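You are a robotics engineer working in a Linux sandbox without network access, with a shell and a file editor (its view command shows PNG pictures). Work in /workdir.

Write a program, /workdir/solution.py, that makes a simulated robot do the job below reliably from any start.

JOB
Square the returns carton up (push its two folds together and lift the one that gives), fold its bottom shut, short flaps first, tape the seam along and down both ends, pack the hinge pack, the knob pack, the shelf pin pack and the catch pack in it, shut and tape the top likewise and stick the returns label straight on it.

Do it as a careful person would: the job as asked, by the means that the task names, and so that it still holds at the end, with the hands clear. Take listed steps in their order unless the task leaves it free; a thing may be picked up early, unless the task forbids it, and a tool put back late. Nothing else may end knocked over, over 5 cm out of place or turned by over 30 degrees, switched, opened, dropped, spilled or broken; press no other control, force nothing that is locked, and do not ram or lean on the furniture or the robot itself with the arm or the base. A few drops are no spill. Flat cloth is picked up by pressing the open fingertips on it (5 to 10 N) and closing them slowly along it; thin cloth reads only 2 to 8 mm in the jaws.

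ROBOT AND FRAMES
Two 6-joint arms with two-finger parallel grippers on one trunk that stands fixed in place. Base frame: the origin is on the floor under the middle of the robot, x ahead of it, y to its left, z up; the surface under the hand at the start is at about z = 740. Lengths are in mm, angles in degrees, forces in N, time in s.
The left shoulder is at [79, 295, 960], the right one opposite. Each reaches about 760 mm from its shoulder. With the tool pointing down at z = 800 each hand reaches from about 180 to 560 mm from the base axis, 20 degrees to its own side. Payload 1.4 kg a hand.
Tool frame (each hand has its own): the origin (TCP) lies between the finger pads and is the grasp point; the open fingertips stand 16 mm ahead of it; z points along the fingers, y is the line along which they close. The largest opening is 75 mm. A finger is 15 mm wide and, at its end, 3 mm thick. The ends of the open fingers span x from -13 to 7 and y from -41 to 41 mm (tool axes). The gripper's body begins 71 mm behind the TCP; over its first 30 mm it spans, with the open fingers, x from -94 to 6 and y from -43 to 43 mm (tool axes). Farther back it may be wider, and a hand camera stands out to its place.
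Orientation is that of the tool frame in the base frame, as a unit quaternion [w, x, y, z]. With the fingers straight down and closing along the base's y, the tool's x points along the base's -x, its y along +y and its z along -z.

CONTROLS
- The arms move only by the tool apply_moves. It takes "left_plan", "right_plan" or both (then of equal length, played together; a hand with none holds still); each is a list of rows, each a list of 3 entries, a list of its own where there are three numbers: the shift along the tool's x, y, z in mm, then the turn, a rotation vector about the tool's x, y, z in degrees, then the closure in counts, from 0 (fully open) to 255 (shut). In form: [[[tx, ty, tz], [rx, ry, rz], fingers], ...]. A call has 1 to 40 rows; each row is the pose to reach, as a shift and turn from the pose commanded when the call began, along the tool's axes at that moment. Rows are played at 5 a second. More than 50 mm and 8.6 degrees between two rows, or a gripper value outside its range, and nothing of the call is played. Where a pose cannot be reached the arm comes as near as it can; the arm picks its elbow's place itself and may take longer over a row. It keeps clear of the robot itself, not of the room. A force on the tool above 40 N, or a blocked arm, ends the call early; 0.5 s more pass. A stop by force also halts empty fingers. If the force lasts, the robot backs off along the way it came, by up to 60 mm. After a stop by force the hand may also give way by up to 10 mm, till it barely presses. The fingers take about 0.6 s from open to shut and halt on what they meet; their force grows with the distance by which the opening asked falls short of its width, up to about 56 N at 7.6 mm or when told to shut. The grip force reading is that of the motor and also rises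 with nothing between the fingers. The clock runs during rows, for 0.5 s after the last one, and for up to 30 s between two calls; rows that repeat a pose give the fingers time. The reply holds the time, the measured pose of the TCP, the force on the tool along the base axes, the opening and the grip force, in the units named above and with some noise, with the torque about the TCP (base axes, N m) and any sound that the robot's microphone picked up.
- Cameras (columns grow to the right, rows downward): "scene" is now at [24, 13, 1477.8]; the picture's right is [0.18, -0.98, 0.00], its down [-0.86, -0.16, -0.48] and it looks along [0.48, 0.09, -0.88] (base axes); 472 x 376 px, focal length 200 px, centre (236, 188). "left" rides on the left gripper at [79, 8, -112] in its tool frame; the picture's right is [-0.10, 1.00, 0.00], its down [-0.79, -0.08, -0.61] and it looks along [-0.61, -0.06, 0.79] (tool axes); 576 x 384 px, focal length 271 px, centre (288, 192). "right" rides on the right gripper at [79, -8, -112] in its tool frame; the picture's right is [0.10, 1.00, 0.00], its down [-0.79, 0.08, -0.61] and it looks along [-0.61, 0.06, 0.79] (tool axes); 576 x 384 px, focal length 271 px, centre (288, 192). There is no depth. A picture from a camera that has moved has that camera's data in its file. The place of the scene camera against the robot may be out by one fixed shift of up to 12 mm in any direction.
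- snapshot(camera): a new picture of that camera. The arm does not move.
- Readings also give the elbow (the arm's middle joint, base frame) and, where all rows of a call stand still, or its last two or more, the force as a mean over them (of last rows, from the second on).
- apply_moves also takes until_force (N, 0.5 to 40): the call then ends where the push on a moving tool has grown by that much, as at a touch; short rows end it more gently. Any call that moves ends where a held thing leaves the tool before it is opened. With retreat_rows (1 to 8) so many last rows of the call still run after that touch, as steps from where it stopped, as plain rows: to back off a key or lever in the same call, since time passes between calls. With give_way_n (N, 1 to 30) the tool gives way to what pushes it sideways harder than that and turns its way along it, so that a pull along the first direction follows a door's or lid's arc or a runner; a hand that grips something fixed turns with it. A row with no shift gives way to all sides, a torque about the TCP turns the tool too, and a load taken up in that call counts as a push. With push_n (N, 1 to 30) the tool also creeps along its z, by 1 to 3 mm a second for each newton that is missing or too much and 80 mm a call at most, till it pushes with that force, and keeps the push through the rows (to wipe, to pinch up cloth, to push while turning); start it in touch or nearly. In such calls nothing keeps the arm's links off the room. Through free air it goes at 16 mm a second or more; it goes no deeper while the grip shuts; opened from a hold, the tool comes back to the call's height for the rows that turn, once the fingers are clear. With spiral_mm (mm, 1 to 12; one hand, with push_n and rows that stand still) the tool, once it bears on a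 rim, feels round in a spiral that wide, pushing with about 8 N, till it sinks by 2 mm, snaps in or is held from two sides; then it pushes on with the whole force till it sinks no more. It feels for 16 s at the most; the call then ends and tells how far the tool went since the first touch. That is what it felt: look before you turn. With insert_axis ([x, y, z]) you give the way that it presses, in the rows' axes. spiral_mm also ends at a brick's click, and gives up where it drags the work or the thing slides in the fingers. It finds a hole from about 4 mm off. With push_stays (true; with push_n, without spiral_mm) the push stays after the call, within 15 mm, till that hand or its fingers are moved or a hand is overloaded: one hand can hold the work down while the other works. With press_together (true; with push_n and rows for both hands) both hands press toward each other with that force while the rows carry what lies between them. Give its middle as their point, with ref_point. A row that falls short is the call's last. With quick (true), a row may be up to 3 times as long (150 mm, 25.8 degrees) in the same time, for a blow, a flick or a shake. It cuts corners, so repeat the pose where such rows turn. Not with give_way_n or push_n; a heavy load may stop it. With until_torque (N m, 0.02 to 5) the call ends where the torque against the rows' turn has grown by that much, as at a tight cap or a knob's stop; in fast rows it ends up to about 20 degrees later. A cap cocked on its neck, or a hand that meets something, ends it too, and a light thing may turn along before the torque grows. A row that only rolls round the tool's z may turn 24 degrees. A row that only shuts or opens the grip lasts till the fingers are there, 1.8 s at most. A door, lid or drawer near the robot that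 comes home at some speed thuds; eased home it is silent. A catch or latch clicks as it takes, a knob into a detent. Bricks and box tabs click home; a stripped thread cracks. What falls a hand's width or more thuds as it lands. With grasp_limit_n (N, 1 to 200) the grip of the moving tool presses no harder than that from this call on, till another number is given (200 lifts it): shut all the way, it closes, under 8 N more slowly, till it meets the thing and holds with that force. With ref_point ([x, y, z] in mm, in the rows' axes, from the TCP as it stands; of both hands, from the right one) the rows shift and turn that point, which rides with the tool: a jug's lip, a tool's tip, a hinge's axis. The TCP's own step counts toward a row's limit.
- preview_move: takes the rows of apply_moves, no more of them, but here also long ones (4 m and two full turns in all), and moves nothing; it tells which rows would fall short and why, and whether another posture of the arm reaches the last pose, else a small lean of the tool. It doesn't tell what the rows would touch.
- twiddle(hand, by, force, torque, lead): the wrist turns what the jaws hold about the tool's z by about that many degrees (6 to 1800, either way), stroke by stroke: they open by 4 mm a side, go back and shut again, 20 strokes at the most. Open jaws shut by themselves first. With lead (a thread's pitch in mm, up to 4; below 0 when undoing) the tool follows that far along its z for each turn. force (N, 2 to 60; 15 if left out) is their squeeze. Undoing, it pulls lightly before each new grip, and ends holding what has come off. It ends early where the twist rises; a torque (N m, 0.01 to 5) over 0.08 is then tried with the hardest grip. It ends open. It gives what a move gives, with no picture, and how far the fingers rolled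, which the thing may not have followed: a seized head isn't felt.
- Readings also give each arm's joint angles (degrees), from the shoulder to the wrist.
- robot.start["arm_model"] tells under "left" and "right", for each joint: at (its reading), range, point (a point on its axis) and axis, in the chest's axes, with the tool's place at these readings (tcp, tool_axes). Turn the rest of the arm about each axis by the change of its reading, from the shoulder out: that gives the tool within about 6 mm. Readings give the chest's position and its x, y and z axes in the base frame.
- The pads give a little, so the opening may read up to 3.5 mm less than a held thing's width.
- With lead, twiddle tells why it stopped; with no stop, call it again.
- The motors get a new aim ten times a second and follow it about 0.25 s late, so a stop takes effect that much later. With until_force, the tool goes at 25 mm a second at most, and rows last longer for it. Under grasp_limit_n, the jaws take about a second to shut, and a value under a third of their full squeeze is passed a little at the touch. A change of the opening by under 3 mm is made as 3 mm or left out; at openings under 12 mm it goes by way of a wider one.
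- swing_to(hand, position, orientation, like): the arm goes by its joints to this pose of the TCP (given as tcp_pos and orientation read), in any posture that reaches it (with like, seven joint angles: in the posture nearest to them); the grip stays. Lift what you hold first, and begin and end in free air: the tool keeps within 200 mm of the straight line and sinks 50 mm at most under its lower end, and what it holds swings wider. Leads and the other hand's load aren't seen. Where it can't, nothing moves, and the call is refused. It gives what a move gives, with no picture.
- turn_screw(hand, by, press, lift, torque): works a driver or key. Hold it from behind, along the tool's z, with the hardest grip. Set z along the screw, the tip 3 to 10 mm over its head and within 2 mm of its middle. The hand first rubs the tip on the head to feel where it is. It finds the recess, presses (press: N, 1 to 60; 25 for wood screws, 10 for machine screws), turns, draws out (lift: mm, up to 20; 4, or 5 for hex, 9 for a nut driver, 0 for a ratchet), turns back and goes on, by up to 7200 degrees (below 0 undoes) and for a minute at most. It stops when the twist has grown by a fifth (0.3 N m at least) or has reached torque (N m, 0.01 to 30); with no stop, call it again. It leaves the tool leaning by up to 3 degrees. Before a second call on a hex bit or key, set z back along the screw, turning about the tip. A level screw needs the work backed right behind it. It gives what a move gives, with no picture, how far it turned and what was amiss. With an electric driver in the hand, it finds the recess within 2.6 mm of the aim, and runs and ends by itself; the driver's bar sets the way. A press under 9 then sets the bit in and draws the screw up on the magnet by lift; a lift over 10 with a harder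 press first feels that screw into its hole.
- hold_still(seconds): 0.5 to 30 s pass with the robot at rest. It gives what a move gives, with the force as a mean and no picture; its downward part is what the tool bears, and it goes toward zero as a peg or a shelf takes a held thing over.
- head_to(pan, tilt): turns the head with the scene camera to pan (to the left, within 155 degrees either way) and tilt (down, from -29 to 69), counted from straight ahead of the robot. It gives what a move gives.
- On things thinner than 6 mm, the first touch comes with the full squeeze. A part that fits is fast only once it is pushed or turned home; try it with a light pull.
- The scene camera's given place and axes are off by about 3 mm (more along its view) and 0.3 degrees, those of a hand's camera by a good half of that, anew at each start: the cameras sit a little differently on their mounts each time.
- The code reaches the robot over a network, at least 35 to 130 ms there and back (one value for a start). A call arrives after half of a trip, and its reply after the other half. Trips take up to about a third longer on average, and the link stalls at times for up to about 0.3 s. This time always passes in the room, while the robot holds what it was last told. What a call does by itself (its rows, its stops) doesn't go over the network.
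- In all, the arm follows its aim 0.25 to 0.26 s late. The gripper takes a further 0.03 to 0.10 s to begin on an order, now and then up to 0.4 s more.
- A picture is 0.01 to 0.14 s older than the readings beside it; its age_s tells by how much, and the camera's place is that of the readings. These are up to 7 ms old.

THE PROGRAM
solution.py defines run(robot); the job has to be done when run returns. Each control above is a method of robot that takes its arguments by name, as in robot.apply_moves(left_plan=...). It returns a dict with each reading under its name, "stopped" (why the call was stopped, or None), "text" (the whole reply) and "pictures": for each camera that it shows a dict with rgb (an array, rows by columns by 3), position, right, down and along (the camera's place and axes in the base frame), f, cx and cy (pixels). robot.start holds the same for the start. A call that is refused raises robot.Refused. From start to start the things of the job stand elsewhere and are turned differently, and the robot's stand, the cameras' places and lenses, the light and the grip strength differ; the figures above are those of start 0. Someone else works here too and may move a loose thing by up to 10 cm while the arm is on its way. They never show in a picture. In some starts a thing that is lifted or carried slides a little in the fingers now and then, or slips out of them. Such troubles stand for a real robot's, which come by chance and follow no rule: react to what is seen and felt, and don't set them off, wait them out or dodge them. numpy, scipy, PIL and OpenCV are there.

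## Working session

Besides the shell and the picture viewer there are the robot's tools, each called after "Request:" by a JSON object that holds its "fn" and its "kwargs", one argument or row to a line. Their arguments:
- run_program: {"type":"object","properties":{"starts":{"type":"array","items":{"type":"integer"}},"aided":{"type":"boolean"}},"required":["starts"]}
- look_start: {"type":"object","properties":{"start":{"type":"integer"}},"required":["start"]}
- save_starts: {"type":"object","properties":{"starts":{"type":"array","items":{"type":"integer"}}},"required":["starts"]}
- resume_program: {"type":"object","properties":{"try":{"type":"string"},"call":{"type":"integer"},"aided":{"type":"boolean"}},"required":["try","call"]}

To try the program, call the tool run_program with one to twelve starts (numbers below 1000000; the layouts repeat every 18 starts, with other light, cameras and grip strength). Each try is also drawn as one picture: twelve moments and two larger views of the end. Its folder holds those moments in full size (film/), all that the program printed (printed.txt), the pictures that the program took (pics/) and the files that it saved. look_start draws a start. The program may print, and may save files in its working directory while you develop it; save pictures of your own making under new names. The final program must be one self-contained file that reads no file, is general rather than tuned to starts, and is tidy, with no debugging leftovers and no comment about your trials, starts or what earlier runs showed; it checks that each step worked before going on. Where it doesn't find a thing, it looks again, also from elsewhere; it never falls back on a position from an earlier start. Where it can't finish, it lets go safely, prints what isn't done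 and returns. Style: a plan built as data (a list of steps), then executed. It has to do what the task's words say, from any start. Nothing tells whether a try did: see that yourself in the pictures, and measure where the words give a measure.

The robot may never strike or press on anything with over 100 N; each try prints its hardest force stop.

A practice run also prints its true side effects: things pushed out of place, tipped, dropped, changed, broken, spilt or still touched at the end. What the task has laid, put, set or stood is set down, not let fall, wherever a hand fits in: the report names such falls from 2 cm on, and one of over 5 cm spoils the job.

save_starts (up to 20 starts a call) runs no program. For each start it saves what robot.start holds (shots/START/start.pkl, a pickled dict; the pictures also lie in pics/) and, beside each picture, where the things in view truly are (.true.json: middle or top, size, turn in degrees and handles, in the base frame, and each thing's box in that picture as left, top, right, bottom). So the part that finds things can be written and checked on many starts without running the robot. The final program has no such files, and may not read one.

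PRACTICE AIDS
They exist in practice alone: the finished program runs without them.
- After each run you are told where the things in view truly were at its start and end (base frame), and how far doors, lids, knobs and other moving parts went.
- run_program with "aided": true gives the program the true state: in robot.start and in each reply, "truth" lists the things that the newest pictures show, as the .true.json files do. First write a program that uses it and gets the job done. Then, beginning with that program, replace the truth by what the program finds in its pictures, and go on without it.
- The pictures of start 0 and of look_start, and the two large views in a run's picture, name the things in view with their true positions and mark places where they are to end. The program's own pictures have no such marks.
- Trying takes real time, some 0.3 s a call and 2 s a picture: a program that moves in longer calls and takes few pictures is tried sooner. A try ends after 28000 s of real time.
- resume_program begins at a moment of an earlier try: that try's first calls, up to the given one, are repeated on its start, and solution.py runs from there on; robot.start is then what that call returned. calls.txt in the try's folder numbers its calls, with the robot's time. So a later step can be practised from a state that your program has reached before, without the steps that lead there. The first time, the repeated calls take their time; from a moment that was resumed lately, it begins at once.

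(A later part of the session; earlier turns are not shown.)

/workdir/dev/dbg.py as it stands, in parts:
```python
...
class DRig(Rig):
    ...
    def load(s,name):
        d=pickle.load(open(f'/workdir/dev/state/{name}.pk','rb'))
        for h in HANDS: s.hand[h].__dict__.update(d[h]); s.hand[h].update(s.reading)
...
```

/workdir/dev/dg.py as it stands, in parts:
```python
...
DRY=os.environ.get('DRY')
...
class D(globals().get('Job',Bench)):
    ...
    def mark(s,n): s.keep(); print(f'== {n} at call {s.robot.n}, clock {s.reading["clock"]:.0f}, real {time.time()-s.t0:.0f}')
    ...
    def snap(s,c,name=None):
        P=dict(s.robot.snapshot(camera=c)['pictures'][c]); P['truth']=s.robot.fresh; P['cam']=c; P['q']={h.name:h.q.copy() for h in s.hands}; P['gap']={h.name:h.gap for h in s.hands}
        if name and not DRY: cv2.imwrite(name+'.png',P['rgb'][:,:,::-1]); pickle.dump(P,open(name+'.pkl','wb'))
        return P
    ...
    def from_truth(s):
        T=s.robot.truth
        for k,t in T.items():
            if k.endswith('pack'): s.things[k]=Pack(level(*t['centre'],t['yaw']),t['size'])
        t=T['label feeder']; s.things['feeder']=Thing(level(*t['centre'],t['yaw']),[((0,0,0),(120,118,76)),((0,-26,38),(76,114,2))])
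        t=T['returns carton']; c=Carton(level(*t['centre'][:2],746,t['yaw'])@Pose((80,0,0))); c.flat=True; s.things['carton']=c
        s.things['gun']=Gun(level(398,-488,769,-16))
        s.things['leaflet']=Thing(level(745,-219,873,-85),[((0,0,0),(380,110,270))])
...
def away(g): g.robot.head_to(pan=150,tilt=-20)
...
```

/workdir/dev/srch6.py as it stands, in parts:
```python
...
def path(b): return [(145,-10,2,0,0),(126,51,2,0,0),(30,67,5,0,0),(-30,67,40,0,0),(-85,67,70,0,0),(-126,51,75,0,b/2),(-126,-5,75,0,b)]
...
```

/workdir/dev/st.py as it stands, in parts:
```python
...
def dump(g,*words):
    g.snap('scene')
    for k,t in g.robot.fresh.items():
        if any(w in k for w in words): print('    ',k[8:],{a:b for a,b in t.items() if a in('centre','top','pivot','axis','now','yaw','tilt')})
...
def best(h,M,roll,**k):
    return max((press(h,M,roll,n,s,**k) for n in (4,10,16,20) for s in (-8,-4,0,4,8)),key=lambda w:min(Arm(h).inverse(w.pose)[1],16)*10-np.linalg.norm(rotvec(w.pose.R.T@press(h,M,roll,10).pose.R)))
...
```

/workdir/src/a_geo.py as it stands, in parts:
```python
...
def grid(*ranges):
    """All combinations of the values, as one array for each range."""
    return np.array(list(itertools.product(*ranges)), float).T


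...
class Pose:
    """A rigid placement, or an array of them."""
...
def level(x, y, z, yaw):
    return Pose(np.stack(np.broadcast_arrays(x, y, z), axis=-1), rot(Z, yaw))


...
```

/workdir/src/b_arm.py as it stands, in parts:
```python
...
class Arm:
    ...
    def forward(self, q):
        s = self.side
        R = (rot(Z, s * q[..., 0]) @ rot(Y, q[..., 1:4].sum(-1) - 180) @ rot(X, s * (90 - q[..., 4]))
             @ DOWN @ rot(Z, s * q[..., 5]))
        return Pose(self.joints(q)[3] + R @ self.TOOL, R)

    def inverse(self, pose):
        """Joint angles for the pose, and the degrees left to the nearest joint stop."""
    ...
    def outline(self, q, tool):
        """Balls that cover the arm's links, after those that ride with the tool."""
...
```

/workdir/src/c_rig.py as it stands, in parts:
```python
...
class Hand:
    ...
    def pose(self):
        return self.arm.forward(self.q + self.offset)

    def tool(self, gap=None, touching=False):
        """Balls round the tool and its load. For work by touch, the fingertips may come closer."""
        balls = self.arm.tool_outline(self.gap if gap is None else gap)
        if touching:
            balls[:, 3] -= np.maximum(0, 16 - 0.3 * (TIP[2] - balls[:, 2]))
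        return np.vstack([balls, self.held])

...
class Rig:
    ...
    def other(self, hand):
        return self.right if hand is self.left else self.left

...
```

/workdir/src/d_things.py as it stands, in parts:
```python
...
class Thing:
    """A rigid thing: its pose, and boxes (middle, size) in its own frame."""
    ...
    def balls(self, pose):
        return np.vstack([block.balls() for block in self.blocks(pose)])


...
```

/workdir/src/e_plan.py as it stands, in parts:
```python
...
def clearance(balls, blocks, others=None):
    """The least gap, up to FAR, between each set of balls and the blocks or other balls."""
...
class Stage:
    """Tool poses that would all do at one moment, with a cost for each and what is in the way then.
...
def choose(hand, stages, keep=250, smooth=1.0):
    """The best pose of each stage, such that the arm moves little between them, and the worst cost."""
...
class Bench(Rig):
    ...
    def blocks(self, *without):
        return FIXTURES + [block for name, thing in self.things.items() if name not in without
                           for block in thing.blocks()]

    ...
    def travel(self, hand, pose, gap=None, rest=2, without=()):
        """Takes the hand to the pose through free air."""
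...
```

Request:
{"fn": "resume_program", "kwargs": {
  "try": "072_start5",
  "call": 233,
  "aided": true
}}

```text
start 5: the program crashed; ended at 771 s after 149 calls; force stops 0; side effects: returns left top is still touched; returns right top is still touched; picture: runs/079_start5/film.png
truly, at the start (base frame, mm): returns carton middle [393.0, -97.0, 742.0], turned -90.0 degrees; hinge pack middle [292.0, 218.0, 760.0], turned 31.0 degrees; returns carton inside top [346.0, -97.0, 823.0], turned -90.0 degrees; knob pack middle [344.0, 339.0, 759.0], turned 170.0 degrees; shelf pin pack middle [500.0, 291.0, 755.0], turned 85.0 degrees; catch pack middle [422.0, 123.0, 757.0], turned 173.0 degrees; returns label middle [558.0, 144.0, 815.0], turned -94.0 degrees; returns carton left bottom flap middle [304.0, -67.0, 748.0], turned to 0.0 degrees (shut 90.0, open 0.0); returns carton front bottom flap middle [300.0, -97.0, 742.0], turned to 0.0 degrees (shut 90.0, open 0.0); returns carton left wall middle [394.0, -67.0, 748.0], turned to 2.0 degrees (shut 90.0, open 0.0); returns carton back bottom flap middle [299.0, -257.0, 751.0], turned to 0.0 degrees (shut 90.0, open 0.0); returns carton back wall middle [393.0, -257.0, 751.0], turned to 178.0 degrees (shut 90.0, open 0.0); returns carton left top flap middle [483.0, -67.0, 748.0], turned to 0.0 degrees (shut 90.0, open 0.0); returns carton front top flap middle [487.0, -97.0, 742.0], turned to 0.0 degrees (shut 90.0, open 0.0); returns carton back top flap middle [487.0, -257.0, 751.0], turned to 0.0 degrees (shut 90.0, open 0.0); label feeder middle [583.0, 142.0, 777.0], turned -94.0 degrees
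truly, at the end (base frame, mm): returns carton middle [451.0, -115.0, 795.0], turned -82.0 degrees; returns carton inside top [370.0, -126.0, 748.0], turned -82.0 degrees; catch pack middle [336.0, -97.0, 764.0], turned -81.0 degrees; returns label middle [558.0, 144.0, 815.0], turned -94.0 degrees; returns carton back top flap middle [288.0, -137.0, 889.0], turned to -0.7 degrees (shut 90.0, open 0.0); returns carton left top flap middle [360.0, -55.0, 839.0], turned to 97.6 degrees (shut 90.0, open 0.0); returns carton back wall middle [289.0, -137.0, 795.0], turned to 90.4 degrees (shut 90.0, open 0.0); returns carton back bottom flap middle [329.0, -132.0, 742.0], turned to 90.0 degrees (shut 90.0, open 0.0); returns carton front top flap middle [451.0, -115.0, 889.0], turned to -0.2 degrees (shut 90.0, open 0.0); returns carton left wall middle [355.0, -15.0, 795.0], turned to 89.6 degrees (shut 90.0, open 0.0); returns carton left bottom flap middle [360.0, -56.0, 745.0], turned to 89.7 degrees (shut 90.0, open 0.0); returns carton front bottom flap middle [410.0, -120.0, 742.0], turned to 90.0 degrees (shut 90.0, open 0.0); label feeder middle [583.0, 142.0, 777.0], turned -94.0 degrees; carton leaflet middle [745.0, -219.0, 873.0], turned -85.0 degrees
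truly, parts that move: returns carton left bottom flap turns from 90 (shut) to 0 (open) degrees: 0 at the start, 0 to 89.9 on the way, 89.7 at the end; returns carton front bottom flap turns from 90 (shut) to 0 (open) degrees: 0 at the start, 0 to 90.2 on the way, 90 at the end; returns carton left wall turns from 90 (shut) to 0 (open) degrees: 2 at the start, 2 to 89.6 on the way, 89.6 at the end; returns carton back bottom flap turns from 90 (shut) to 0 (open) degrees: 0 at the start, 0 to 90.2 on the way, 90 at the end; returns carton back wall turns from 90 (shut) to 0 (open) degrees: 178 at the start, 90.4 to 178 on the way, 90.4 at the end; returns carton left top flap turns from 90 (shut) to 0 (open) degrees: 0 at the start, -1.5 to 135.7 on the way, 97.6 at the end; returns carton front top flap turns from 90 (shut) to 0 (open) degrees: 0 at the start, -0.2 to 0 on the way, -0.2 at the end; returns carton back top flap turns from 90 (shut) to 0 (open) degrees: 0 at the start, -0.7 to 1.3 on the way, -0.7 at the end
Traceback (most recent call last):
  File "solution.py", line 19, in run
    g.fold_long(); c.pose=g.true_carton(); g.mark('long')
    ~~~~~~~~~~~^^
  File "/workdir/src/h_steps.py", line 367, in fold_long
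    hand, poses = self.plan_swing(side, angles, *([self.left], holder.outline()) * (side == 1))
                  ~~~~~~~~~~~~~~~^^^^^^^^^^^^^^^^^^^^^^^^^^^^^^^^^^^^^^^^^^^^^^^^^^^^^^^^^^^^^^
  File "/workdir/src/h_steps.py", line 356, in plan_swing
    return self.plan_grip(stages, "fold a long flap", hands)
           ~~~~~~~~~~~~~~^^^^^^^^^^^^^^^^^^^^^^^^^^^^^^^^^^^
  File "/workdir/dev/dg.py", line 72, in plan_grip
    return super().plan_grip(stages,what,hands)
           ~~~~~~~~~~~~~~~~~^^^^^^^^^^^^^^^^^^^
  File "/workdir/src/e_plan.py", line 147, in plan_grip
    raise Failure(f"no hand has room to {what}")
a_geo.Failure: no hand has room to fold a long flap
```

```bash
cd /workdir; ./lg 1 210
```

```text
/workdir/runs/079_start5
== moved at call 247, clock 451, real 43
  grip l fetch the hinge pack: cost 0 room 42 46 35 25 clear 34 40 20 20 z0 0 0 -10 y0 -5 9 0 q 12 21 133 26 90 43 .. 40 50 67 63 90 10
hinge pack planned 380 20 760 -30 is [385.0, 14.0, 760.0] -30.0
== hinge pack at call 267, clock 507, real 121
  grip l fetch the knob pack: cost 0 room 56 45 38 33 clear 32 40 29 40 z0 0 0 -10 y0 2 10 0 q -5 29 119 31 90 -15 .. 35 41 83 55 90 80
knob pack planned 380 20 759 -135 is [378.0, 37.0, 759.0] -135.0
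== knob pack at call 287, clock 563, real 200
  grip l fetch the shelf pin pack: cost 0 room 37 32 36 27 clear 24 40 22 22 z0 0 0 -10 y0 -10 1 0 q -4 51 82 47 90 81 .. 40 51 68 61 90 10
shelf pin pack planned 380 20 755 -30 is [367.0, 29.0, 762.0] -29.0
== shelf pin pack at call 307, clock 625, real 282
  grip l fetch the catch pack: cost 1 room 64 53 21 21 clear 15 40 27 40 z0 3 -0 -10 y0 1 10 0 q 26 39 103 24 95 18 .. 37 35 93 53 105 97
catch pack planned 380 60 757 -120 is [375.0, 76.0, 757.0] -120.0
== catch pack at call 327, clock 679, real 355
   ## 332 squeezed mid 375 -218 795 yaw -86 z -0 -0 100 dz 0 lw 89.6 F -2 10 1 | 2 -12 0 bb=90 Fb=90 lb=90 rb=90
   ## 334 turn1 mid 375 -218 795 yaw -86 z -0 -0 100 dz 0 lw 89.6 F -1 8 -3 | -0 -9 -2 bb=90 Fb=90 lb=90 rb=90
   ## 336 turn2 mid 374 -193 795 yaw -85 z -0 -0 100 dz 0 lw 89.6 F 1 6 -3 | 0 -9 -1 bb=90 Fb=90 lb=90 rb=90
   ## 338 turn3 mid 371 -171 795 yaw -85 z -0 -0 100 dz 0 lw 89.6 F 0 6 -3 | -2 -9 1 bb=90 Fb=90 lb=90 rb=90
   ## 340 turn4 mid 370 -148 795 yaw -85 z -0 -0 100 dz 0 lw 89.6 F -0 6 -4 | 1 -11 -0 bb=90 Fb=90 lb=90 rb=90
   ## 342 turn5 mid 370 -126 795 yaw -83 z -0 -0 100 dz 0 lw 89.6 F -2 8 -4 | 3 -12 -1 bb=90 Fb=90 lb=90 rb=90
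   ## 344 turn6 mid 370 -126 795 yaw -83 z -0 -0 100 dz 0 lw 89.6 F -4 10 1 | 2 -10 1 bb=90 Fb=90 lb=90 rb=90
   ## 347 moved mid 370 -126 795 yaw -83 z -0 -0 100 dz 0 lw 89.6 F 2 -2 -2 | -3 2 0 bb=90 Fb=90 lb=90 rb=90
== moved at call 347, clock 704, real 404
  plan l fold the flaps: cost 77 room 18 13 8 4 5 clear 28 12 12 3 10
   ## 353 0 mid 370 -126 795 yaw -83 z -0 -0 100 dz 0 lw 89.6 F 2 -0 -1 | 2 -2 -2 bb=90 lb=90 rb=90
   ## 355 22 mid 370 -126 795 yaw -83 z -0 -0 100 dz 0 lw 89.6 F -5 3 3 | -3 -1 6 bb=90 Fb=90 lb=90 lt=12 rb=90 rt=16
   ## 357 44 mid 370 -126 795 yaw -83 z -0 -0 100 dz 0 lw 89.6 F -3 3 6 | 2 -2 3 bb=90 lb=90 lt=34 rb=90 rt=39
   ## 359 66 mid 370 -126 795 yaw -83 z -0 -0 100 dz 0 lw 89.6 F 2 -4 3 | -3 2 4 bb=90 Fb=90 lb=90 lt=58 rb=90 rt=59
   ## 361 off mid 370 -126 795 yaw -83 z -0 -0 100 dz 0 lw 89.6 F 0 -1 -2 | -0 -1 -1 bb=90 Fb=90 lb=90 lt=28 rb=90 rt=29
   ## 365 33 mid 370 -126 795 yaw -83 z -0 -0 100 dz 0 lw 89.6 F -1 2 -0 | 2 -2 0 bb=90 lb=90 lt=28 rb=90 rt=34
   ## 367 55 mid 370 -126 795 yaw -83 z -0 -0 100 dz 0 lw 89.6 F -4 4 3 | 4 -2 3 bb=90 lb=90 lt=50 rb=90 rt=58
   ## 369 80 mid 370 -126 795 yaw -83 z -0 -0 100 dz 0 lw 89.6 F -4 3 5 | -3 -2 3 bb=90 lb=90 lt=81 rb=90 rt=78
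   ## 371 100 mid 370 -126 795 yaw -83 z -0 -0 100 dz 0 lw 89.6 F -1 0 4 | -1 0 4 bb=90 lb=90 lt=103 rb=90 rt=97
   ## 373 118 mid 370 -126 795 yaw -83 z -0 -0 100 dz 0 lw 89.6 F 0 -2 5 | -1 1 4 bb=90 lb=90 lt=123 rb=90 rt=116
   ## 375 134 mid 370 -126 795 yaw -83 z -0 -0 100 dz 0 lw 89.6 F -1 -1 4 | -0 3 3 bb=90 Fb=90 lb=90 lt=136 rb=90 rt=129
   ## 377 off mid 370 -126 795 yaw -83 z -0 -0 100 dz 0 lw 89.6 F 0 0 -2 | -0 0 -2 bb=90 Fb=90 lb=90 lt=73 rb=90 rt=69
== short at call 378, clock 759, real 488
   ## 382 held mid 370 -126 795 yaw -83 z -0 -0 100 dz 0 lw 89.6 F 1 1 -0 | -1 0 5 bb=90 Fb=90 lb=90 lt=98 rb=90 rt=96
  grip l fold a long flap: cost 1092 room 36 31 45 28 10 -7 35 27 clear 40 40 40 30 13 9 30 40 z0 1 -9 -3 y0 10 1 0 q 26 27 115 -18 38 -28 .. 29 13 148 -51 51 -53
```

```bash
cd /workdir; wc -l dev/ba2.py dev/fitk.py dev/orth18.py; cat dev/ba2.py dev/fitk.py dev/orth18.py; python3 - <<'E'
import pickle,numpy as np
np.set_printoptions(precision=2,suppress=True,linewidth=200)
for n in (0,1,2,3,5):
    s=pickle.load(open(f'shots/{n}/start.pkl','rb'))
    print(n,s['chest position'],s['chest axes'],s['head pan, tilt'],{k:(p['position'],round(p['f'],1),p['cx'],p['cy'],p['rgb'].shape) for k,p in s['pictures'].items()})
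print(s.keys(), s['pictures']['left'].keys())
E
```

```text
  40 dev/ba2.py
  33 dev/fitk.py
  12 dev/orth18.py
  85 total
import sys,glob,pickle,cv2,numpy as np
from lib1 import *
import scipy.sparse as sp, scipy.sparse.linalg as sl
D=sys.argv[1]
fs,ci,pi,ob,X0=pickle.load(open(D+'/tracks.pk','rb'))
Ps=[pickle.load(open(f,'rb')) for f in fs]
def cam(P):
    U,_,Vt=np.linalg.svd(np.column_stack([P['right'],P['down'],P['along']])); return np.array(P['position'],float),U@Vt
C0=np.array([cam(P)[0] for P in Ps]); R0=np.array([cam(P)[1] for P in Ps]); n=len(Ps)
C=C0.copy();R=R0.copy();Xp=X0.copy()
for it in range(45):
    d=Xp[pi]-C[ci]; q=np.einsum('ni,nij->nj',d,R[ci]); r=(q[:,:2]/q[:,2:]-ob)*270
    e=np.linalg.norm(r,axis=1); sc=max(.7,20*.8**it); w=1/np.sqrt(1+(e/sc)**2)/.5
    Jq=np.zeros((len(q),2,3)); Jq[:,0,0]=Jq[:,1,1]=270/q[:,2]; Jq[:,:,2]=-270*q[:,:2]/q[:,2:]**2
    JX=np.einsum('nak,nik->nai',Jq,R[ci]); Jr=np.cross(JX,d[:,None,:])
    vals=np.concatenate([-JX,Jr,JX],2)*w[:,None,None]
    cols=np.concatenate([ci[:,None]*6+np.arange(6),6*n+pi[:,None]*3+np.arange(3)],1)
    A=sp.csr_matrix((vals.ravel(),(np.repeat(np.arange(2*len(q)),9),np.repeat(cols,2,0).ravel())),shape=(2*len(q),6*n+3*len(Xp)))
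    dz=Xp[:,2]-740
    wz=(1/(1+(dz/1.)**2)**2/1**2+1e-6) if it>25 else dz*0+1e-5
    pw=np.r_[np.tile([1/10**2]*3+[1/.3**2]*3,n),np.c_[wz*0+1e-6,wz*0+1e-6,wz].ravel()]
    pr=np.r_[np.c_[C-C0,Rot.from_matrix(R@R0.transpose(0,2,1)).as_rotvec()].ravel(),np.c_[dz*0,dz*0,dz].ravel()]
    H=(A.T@A+sp.diags(pw)).tocsr(); gv=-(A.T@(r*w[:,None]).ravel()+pw*pr); m=6*n
    Hp=H[m:,m:].tobsr((3,3)); Hi=sp.bsr_matrix((np.linalg.inv(Hp.data),Hp.indices,Hp.indptr),shape=Hp.shape); B=H[:m,m:]
    s1=np.linalg.solve((H[:m,:m]-B@Hi@B.T).toarray(),gv[:m]-B@(Hi@gv[m:])); s2=Hi@(gv[m:]-B.T@s1)
    sc_=s1.reshape(n,6); C+=sc_[:,:3]; R=Rot.from_rotvec(sc_[:,3:]).as_matrix()@R; Xp+=s2.reshape(-1,3)
    if it==25:
        rng=np.random.default_rng(0); best=(0,)
        for _ in range(5000):
            a,b,c=Xp[rng.choice(len(Xp),3,replace=False)]; nn=unit(np.cross(b-a,c-a)); nn*=np.sign(nn[2]); k=(np.abs((Xp-a)@nn)<1).sum()
            if k>best[0] and nn[2]>.97: best=(k,nn,a)
        print(best[0],best[1]*57.3); Rg=Rot.align_vectors([Z],[best[1]])[0].as_matrix(); o=C.mean(0)
        Xp=(Xp-o)@Rg.T+o; C=(C-o)@Rg.T+o; R=Rg@R; dz=740-((best[2]-o)@Rg.T+o)[2]; Xp[:,2]+=dz; C[:,2]+=dz
print('med err',np.median(e),np.histogram(Xp[:,2],bins=np.arange(731,760,2))[0])
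for i,P in enumerate(Ps):
    h=P['cam']; p=np.array(P['read'][h+'_tcp_pos']); Rt=qmat(P['read'][h+'_orientation'])
    dR=R[i]@R0[i].T; pt=C[i]+dR@(p-C0[i])
    if i%3==0: print(fs[i][-11:-4],(ci==i).sum(),'q',np.array(P['read'][h+'_joint angles'])[IDX].round().astype(int),'dtcp',pt-p,'drot',rvec(dR),'tool',Rt.T@rvec(dR))
    P['tC']=C[i];P['tR']=R[i];P['nobs']=(ci==i).sum();P['name']=fs[i][-11:-4]
pickle.dump(Ps,open(D+'/ba.pk','wb'))
import sys,pickle
from lib1 import *
from scipy.optimize import least_squares
D=sys.argv[1]; Ps=pickle.load(open(D+'/ba.pk','rb'))
st=pickle.load(open('/workdir/shots/%s/start.pkl'%D.split('start')[-1],'rb'))
arm={h:Arm(st['arm_model'][h],V(0,0,960)) for h in('left','right')}
def cam(P):
    U,_,Vt=np.linalg.svd(np.column_stack([P['right'],P['down'],P['along']])); return np.array(P['position'],float),U@Vt
def grav(a,q):
    p,R,P,A=a.fk(q,True)
    ms=[(1,1.5,(P[1]+P[2])/2),(2,1.0,(P[2]+P[3])/2),(3,.47,(P[3]+P[4])/2),(4,.4,P[5]),(5,.7,p+R@V(-40,0,-90))]
    return np.array([sum(np.cross(c-P[j],V(0,0,-9.81*m))@A[j] for k,m,c in ms if k>=j)/1000 for j in range(6)])
for P in Ps:
    h=P['cam']; P['q']=np.array(P['read'][h+'_joint angles'])[IDX]; P['tau']=grav(arm[h],P['q']); P['fk']=arm[h].fk(P['q']); P['c0']=cam(P)
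    P['p']=np.array(P['read'][h+'_tcp_pos']); P['Rt']=qmat(P['read'][h+'_orientation'])
e=np.array([np.r_[P['fk'][0]-P['p'],rvec(P['fk'][1]@P['Rt'].T)] for P in Ps]); print('fk vs read',np.abs(e).max(0))
print('tau',np.array([P['tau'] for P in Ps]).mean(0),np.array([P['tau'] for P in Ps]).std(0))
np.set_printoptions(precision=2)
def res(x,mode,show=False):
    out=[];Rg=rot(Z,x[0])
    for P in Ps:
        k=0 if P['cam']=='left' else 1; y=x[15+12*k:27+12*k]
        dq=y[:6]+x[3:9]*P['tau']*(mode>0)+x[9:15]*np.tanh(P['tau']/.05)*(mode>1)
        p,R=arm[P['cam']].fk(P['q']+dq); p0,R0=P['fk']; dR=R@R0.T
        c=p+dR@(P['c0'][0]-p0)+R@y[6:9]; Rc=dR@P['c0'][1]@Rot.from_rotvec(np.radians(y[9:12])).as_matrix()
        tc=Rg@(P['tC']-V(400,0,0))+V(400+x[1],x[2],0)
        out.append(np.r_[tc-c,rvec(Rg@P['tR']@Rc.T)*5])
    out=np.array(out)
    if show: return out
    return np.r_[out.ravel(),x[3:15]*.3,x[15:]*np.tile([.2]*6+[.5]*3+[4]*3,2)]
for mode in (0,1,2):
    r=least_squares(res,np.zeros(39),args=(mode,),loss='soft_l1'); x=r.x; o=res(x,mode,True)
    print(mode,'rms mm',o[:,:3].std(0),'deg',o[:,3:].std(0)/5,'\n gauge',x[:3],'comp',x[3:9],'back',x[9:15],'\n L',x[15:27],'\n R',x[27:])
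import pickle,cv2,numpy as np
ims=[]; s=.25
a,b=np.meshgrid(np.arange(600,-1000,-1/s),np.arange(1100,100,-1/s)); G=np.stack([b,a,a*0+740],-1)
for n in range(18):
    P=pickle.load(open(f'/workdir/shots/{n}/start.pkl','rb'))['pictures']['scene']
    q=(G-P['position'])@np.column_stack([P['right'],P['down'],P['along']])
    o=cv2.remap(P['rgb'],(P['f']*q[...,0]/q[...,2]+P['cx']-.5).astype('f4'),(P['f']*q[...,1]/q[...,2]+P['cy']-.5).astype('f4'),cv2.INTER_CUBIC)[:,:,::-1].copy()
    for y in range(-900,600,100):
        for x in range(200,1100,100): cv2.circle(o,(int((600-y)*s),int((1100-x)*s)),1 if y%300 else 2,(255,255,0) if y else (0,0,255),-1)
    cv2.putText(o,str(n),(3,20),0,.6,(0,255,255),2); ims.append(o)
ims+=[o*0]*2
cv2.imwrite('/workdir/v/o.png',np.vstack([np.hstack(ims[i:i+4]) for i in range(0,20,4)]))
0 [0.1, -0.1, 960.1] [[1.0, -0.0004, 0.0], [0.0004, 1.0, 0.0], [0.0, 0.0, 1.0]] [10.5, 61.1] {'scene': (array([  24. ,   13. , 1477.8]), 199.8, 236.0, 188.0, (376, 472, 3)), 'right': (array([ 184.7,  -85.4, 1102.5]), 270.6, 288.0, 192.0, (384, 576, 3)), 'left': (array([ 287.2,  226.7, 1089.3]), 270.6, 288.0, 192.0, (384, 576, 3))}
1 [0.0, -0.0, 960.0] [[1.0, -0.0004, 0.0], [0.0004, 1.0, 0.0], [0.0, 0.0, 1.0]] [-3.9, 64.8] {'scene': (array([  19.9,   -4.5, 1473.3]), 184.2, 236.0, 188.0, (376, 472, 3)), 'right': (array([ 219.2, -160.2, 1100.2]), 270.6, 288.0, 192.0, (384, 576, 3)), 'left': (array([ 182.5,   90.4, 1104.6]), 270.6, 288.0, 192.0, (384, 576, 3))}
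2 [0.2, -0.4, 960.1] [[1.0, -0.0004, 0.0], [0.0004, 1.0, 0.0], [0.0, 0.0, 1.0]] [1.2, 61.3] {'scene': (array([  25. ,    1.5, 1477.6]), 220.0, 236.0, 188.0, (376, 472, 3)), 'right': (array([ 233.5, -126.3, 1068.8]), 270.6, 288.0, 192.0, (384, 576, 3)), 'left': (array([ 232.7,  131.5, 1068.9]), 270.6, 288.0, 192.0, (384, 576, 3))}
3 [-0.1, 0.0, 960.0] [[1.0, -0.0004, 0.0], [0.0004, 1.0, 0.0], [0.0, 0.0, 1.0]] [-1.7, 61.2] {'scene': (array([  25.1,   -2.2, 1477.7]), 180.7, 236.0, 188.0, (376, 472, 3)), 'right': (array([ 243.2, -238.3, 1128.1]), 270.6, 288.0, 192.0, (384, 576, 3)), 'left': (array([ 184.4,   85.9, 1100.3]), 270.6, 288.0, 192.0, (384, 576, 3))}
5 [-0.1, 0.1, 960.1] [[1.0, -0.0004, 0.0], [0.0004, 1.0, 0.0], [0.0, 0.0, 1.0]] [6.2, 60.0] {'scene': (array([  26.2,    7.9, 1479.1]), 193.3, 236.0, 188.0, (376, 472, 3)), 'right': (array([ 231.9, -131.6, 1094.6]), 270.6, 288.0, 192.0, (384, 576, 3)), 'left': (array([ 223.2,  153.7, 1118.2]), 270.6, 288.0, 192.0, (384, 576, 3))}
dict_keys(['stopped', 'text', 'clock', 'left_tcp_pos', 'left_orientation', 'left_contact_force', 'left_torque', 'left_finger_gap', 'left_finger_force', 'left_joint angles', 'left_elbow', 'right_tcp_pos', 'right_orientation', 'right_contact_force', 'right_torque', 'right_finger_gap', 'right_finger_force', 'right_joint angles', 'right_elbow', 'chest position', 'chest axes', 'head pan, tilt', 'pictures', 'arm_model']) dict_keys(['position', 'right', 'down', 'along', 'f', 'cx', 'cy', 'age_s', 'rgb'])
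```

```bash
cd /workdir; cat dev/ba1.py; python3 - <<'E'
import pickle,cv2,numpy as np
ims=[cv2.resize(pickle.load(open(f'shots/{n}/start.pkl','rb'))['pictures']['left']['rgb'][:300,:,::-1],None,fx=.66,fy=.66,interpolation=cv2.INTER_AREA) for n in range(18)]
ims+=[ims[0]*0]*2
cv2.imwrite('v/a.png',np.vstack([np.hstack(ims[i:i+4]) for i in range(0,20,4)]))
E
```

```text
import sys,glob,pickle,cv2,numpy as np
from lib1 import *
from scipy.optimize import least_squares
from scipy.sparse import lil_matrix
D=sys.argv[1]
fs=sorted(glob.glob(D+'/left*.pkl')+glob.glob(D+'/right*.pkl'))
Ps=[pickle.load(open(f,'rb')) for f in fs]
def cam(P):
    U,_,Vt=np.linalg.svd(np.column_stack([P['right'],P['down'],P['along']])); return np.array(P['position'],float),U@Vt
masks={}
for h in('left','right'):
    st=np.array([P['rgb'].max(2) for P in Ps if P['cam']==h])
    m=(np.percentile(st,70,axis=0)<115).astype(np.uint8); m[:130]=0
    masks[h]=cv2.dilate(m,np.ones((11,11)))==0
xs,ys=np.meshgrid(np.arange(150,800,1.),np.arange(-750,500,1.),indexing='ij')
G=np.stack([xs,ys,xs*0+740],-1)
sift=cv2.SIFT_create(contrastThreshold=0.012,nfeatures=2500)
F=[]
for P in Ps:
    c,R=cam(P); q=(G-c)@R; z=np.maximum(q[...,2],1)
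    u=(P['f']*q[...,0]/z+P['cx']-.5).astype(np.float32); v=(P['f']*q[...,1]/z+P['cy']-.5).astype(np.float32)
    gray=np.log(P['rgb'].astype(np.float32).mean(2)+10)
    o=cv2.remap(gray,u,v,cv2.INTER_CUBIC,borderMode=cv2.BORDER_REPLICATE)
    m=cv2.remap(masks[P['cam']].astype(np.uint8),u,v,cv2.INTER_NEAREST)*(z>50)*(np.linalg.norm(q,axis=2)<600)
    o=np.clip(128+400*(o-cv2.GaussianBlur(o,(0,0),10)),0,255).astype(np.uint8)
    k=sift.detect(o,cv2.erode(m.astype(np.uint8),np.ones((9,9))))
    seen=set();kk=[]
    for a in k:
        if a.pt in seen or a.size<2.2: continue
        seen.add(a.pt); a.angle=0; kk.append(a)
    k,d=sift.compute(o,kk)
    pt=np.array([a.pt for a in k]); W=np.c_[pt[:,1]+150,pt[:,0]-750,pt[:,0]*0+740]
    q=(W-c)@R; F.append((W,q[:,:2]/q[:,2:],d))
par={}
def find(a):
    while par.setdefault(a,a)!=a: a=par[a]
    return a
bf=cv2.BFMatcher(); tot=0
for i in range(len(Ps)):
    for j in range(i):
        ms=[a[0] for a in bf.knnMatch(F[i][2],F[j][2],k=2) if len(a)==2 and a[0].distance<.8*a[1].distance and np.linalg.norm(F[i][0][a[0].queryIdx]-F[j][0][a[0].trainIdx])<80]
        if len(ms)<12: continue
        a=np.array([x.queryIdx for x in ms]); b=np.array([x.trainIdx for x in ms])
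        H,inl=cv2.findHomography(F[i][0][a,:2],F[j][0][b,:2],cv2.RANSAC,1.8)
        if H is None or inl.sum()<12: continue
        inl=inl[:,0]>0
        if np.median(np.linalg.norm(F[i][0][a][inl]-F[j][0][b][inl],axis=1))>55: continue
        for x,y in zip(a[inl],b[inl]): par[find((i,x))]=find((j,y))
        tot+=1
tr={}
for k in list(par): tr.setdefault(find(k),[]).append(k)
tr=[t for t in tr.values() if len(set(i for i,_ in t))==len(t) and len(t)>=3]
print('pairs',tot,'tracks',len(tr))
ci=np.array([i for t in tr for i,_ in t]); pi=np.array([n for n,t in enumerate(tr) for _ in t]); ob=np.array([F[i][1][k] for t in tr for i,k in t])
print(np.bincount(ci,minlength=len(Ps)))
X0=np.array([np.mean([F[i][0][k] for i,k in t],0) for t in tr])
C0=np.array([cam(P)[0] for P in Ps]); R0=np.array([cam(P)[1] for P in Ps]); n=len(Ps)
pickle.dump((fs,ci,pi,ob,X0),open(D+'/tracks.pk','wb'))
```

View /workdir/v/a.png

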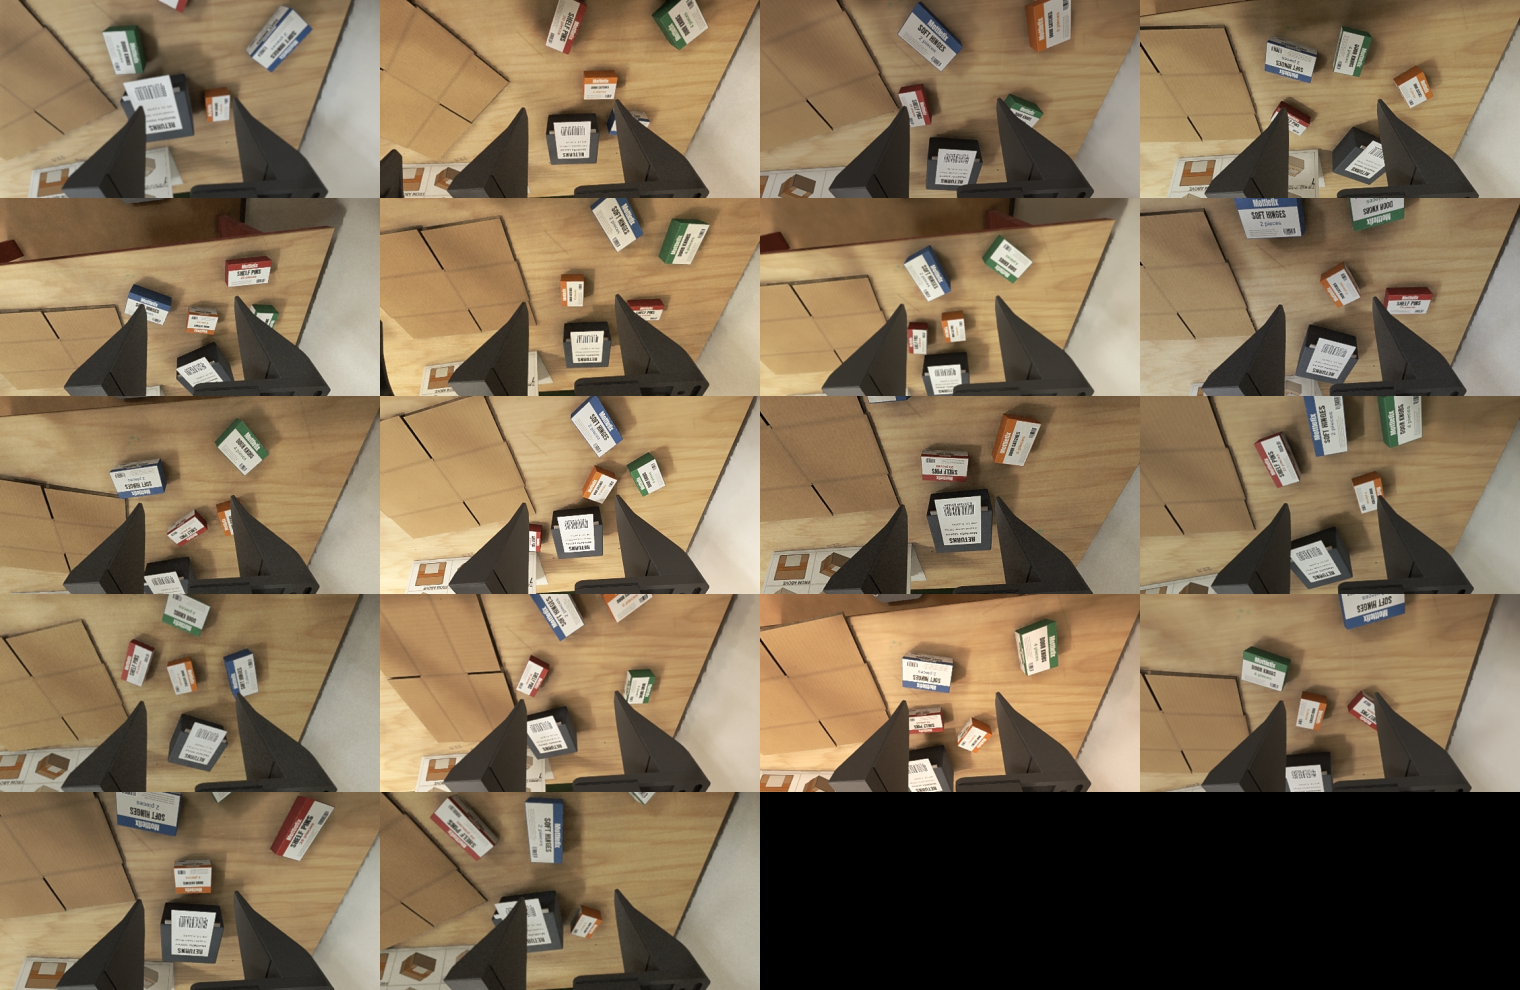

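View /workdir/v/o.png

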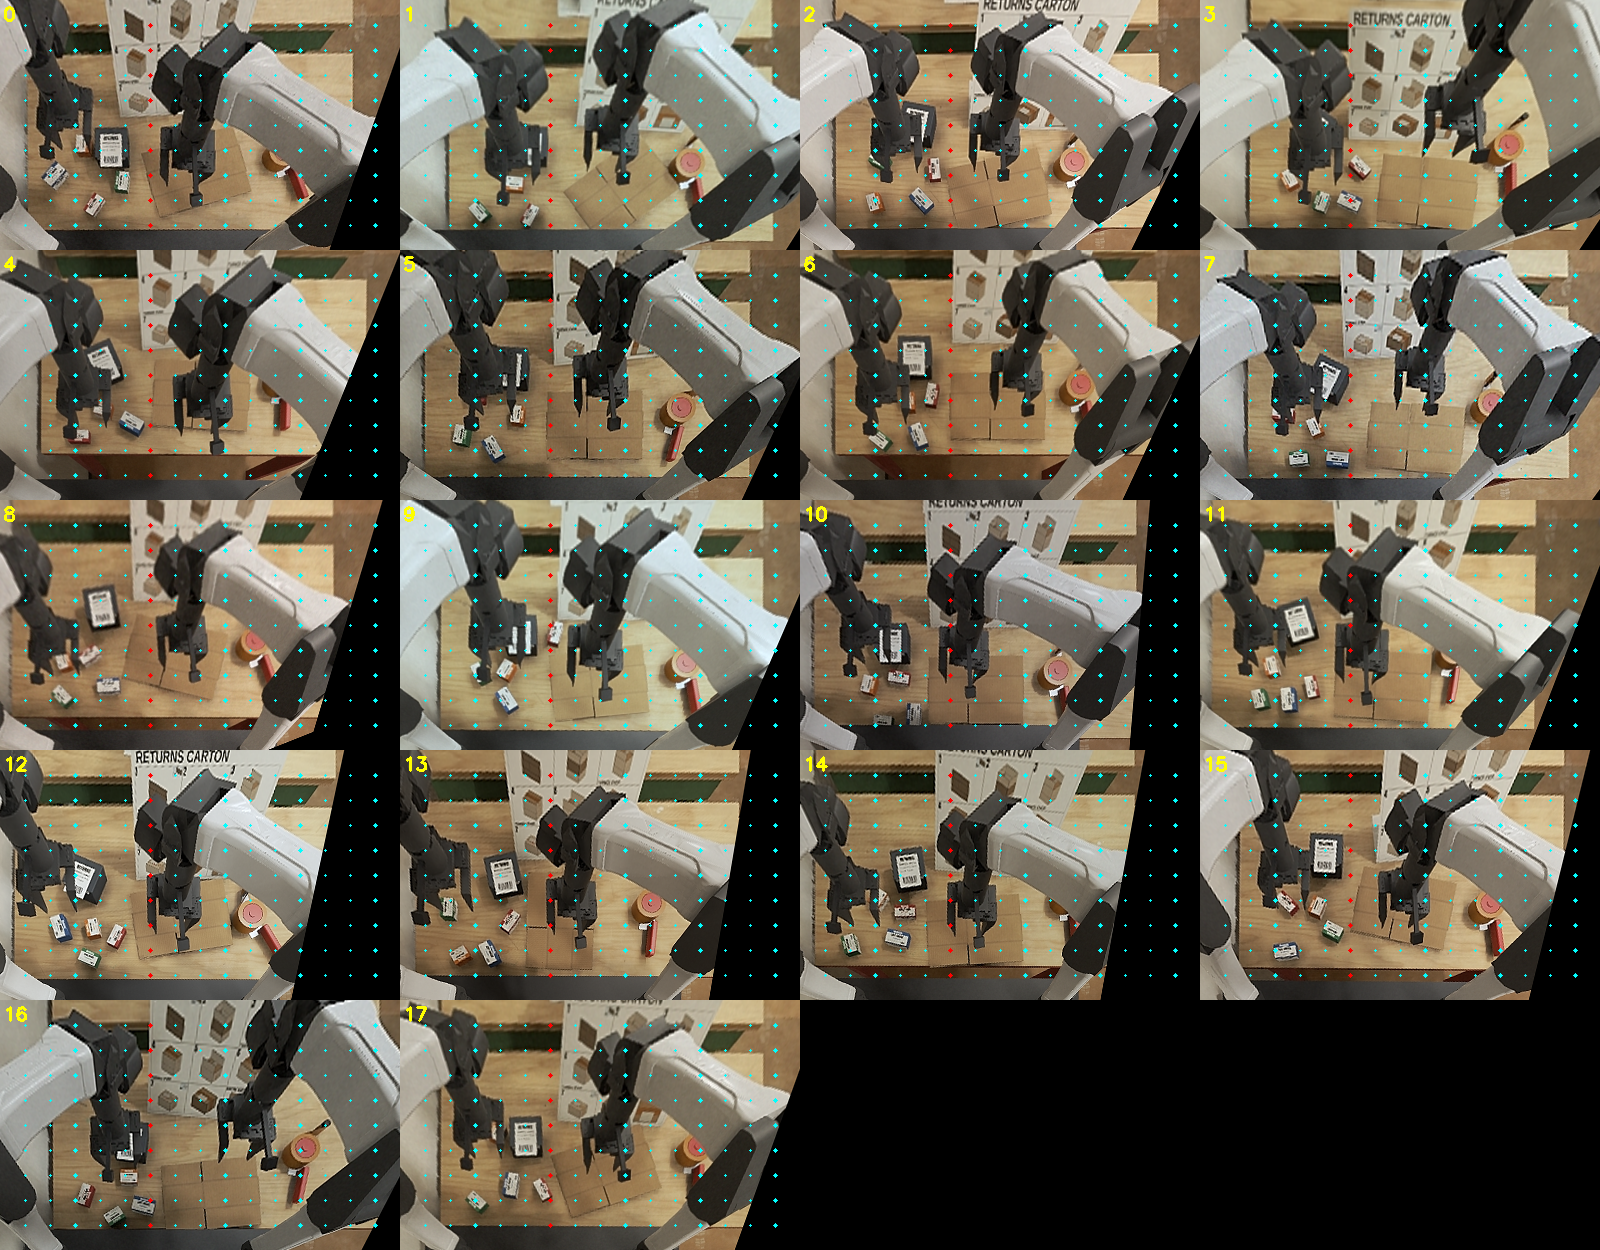

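```bash
cd /workdir; cat > solution.py <<'E'
import sys; sys.path.insert(0,'/workdir/dev')
from dg import *
def run(robot):
    g=D(robot); L,R=g.hands; g.from_truth(); g.things.pop('gun')
    g.things['leaflet']=Thing(level(640,-150,873,-90),[((0,0,0),(600,160,290))])
    g.things['wall']=Thing(Pose((400,440,1100)),[((0,0,0),(1200,60,900))])
    rng=np.random.default_rng(3); out=[]
    rest=lambda h:h.arm.forward(vec(5 if h is L else -10,-10,90,60,90,0))
    g.travel(R,rest(R)); g.travel(L,rest(L))
    for h in (R,L):
        names=[k for k in g.things if k.endswith('pack')]; best=[]
        for k in names:
            t=g.things[k]; end,lean=grid((0,180),(-15,0,15))
            st=Stage(t.pose@Pose(Z*(t.size[2]/2-8),rot(Z,end)@DOWN@rot(Y,-lean)),lean**2/100,g.blocks(k),75,shifts=[Z*70])
            p,c=choose(h,[st]); best.append((c,k,p[0]))
        c,name,p=min(best,key=lambda b:b[0]); t=g.things[name]; print(h.name,name,c)
        g.travel(h,p+Z*60,75); fix=np.zeros(3)
        for up in (60,35):
            g.go(h,p+Z*up+fix,rest=2)
            if DRY: break
            P=g.snap(h.name); b=vec(*g.robot.fresh[name]['box'])
            Rc=np.column_stack([P['right'],P['down'],P['along']]); q=(t.balls(t.pose)[:,:3]-P['position'])@Rc; uv=q[:,:2]/q[:,2:]*P['f']+(P['cx'],P['cy'])
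            d=(b[:2]+b[2:]-uv.min(0)-uv.max(0))/2; ray=Rc@np.r_[(uv.min(0)+uv.max(0))/2+d-(P['cx'],P['cy']),P['f']]
            hit=P['position']+ray*(t.pose.p[2]-P['position'][2])/ray[2]; fix=hit-t.pose.p; print('fix',fix,b,uv.min(0),uv.max(0))
        p=p+fix; g.go(h,p,step=8,rest=2); g.go(h,Way(gap=0),rest=2,grasp_limit_n=30); g.things.pop(name)
        h.held=t.balls(p.inv()@t.pose); g.go(h,p+Z*90,step=15); print('gap',h.gap)
        n=4000; pos=rng.uniform((230,-450 if h is R else -200,850),(520,150 if h is R else 330,1080),(n,3)); P=Pose(pos,ATTITUDES[rng.integers(len(ATTITUDES),size=n)])
        q,room=h.arm.inverse(P); q=q[room>7]; q=q[clearance(h.arm.outline(q,h.tool()),g.blocks(),g.other(h).outline())>35][:46]
        order=[]; cur=h.q
        while len(q): k=np.abs(q-cur).max(1).argmin(); cur=q[k]; order.append(cur); q=np.delete(q,k,0)
        for k,q in enumerate(order):
            for d in ([0] if k%12 else [0,1,-1]):
                try:
                    if d: g.travel(h,h.arm.forward(q+d*3.5),rest=0)
                    g.travel(h,h.arm.forward(q),rest=3)
                except Failure as e: print(e); continue
                if DRY: continue
                g.snap(h.name); out.append(dict(hand=h.name,q=h.q.copy(),aim=q,d=d,t=g.robot.fresh.get(name),F=h.force.copy(),gap=h.gap))
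                pickle.dump(out,open('cal.pk','wb'))
        g.travel(h,p+Z*70); g.go(h,p,step=10,rest=2); g.go(h,Way(gap=75),rest=3,grasp_limit_n=200); h.held=np.zeros((0,4)); g.go(h,p+Z*70); g.things[name]=t
        g.travel(h,rest(h)); g.mark(h.name)
    away(g)
E
./dr 16; ./dr 3
```

```text
right hinge pack 0.0
gap 0.0
== right at call 76, clock 185, real 3
left shelf pin pack 0.0
gap 0.0
== left at call 148, clock 354, real 5
right hinge pack 0.0
gap 0.0
== right at call 75, clock 186, real 3
left knob pack 0.0
gap 0.0
== left at call 147, clock 354, real 5
```

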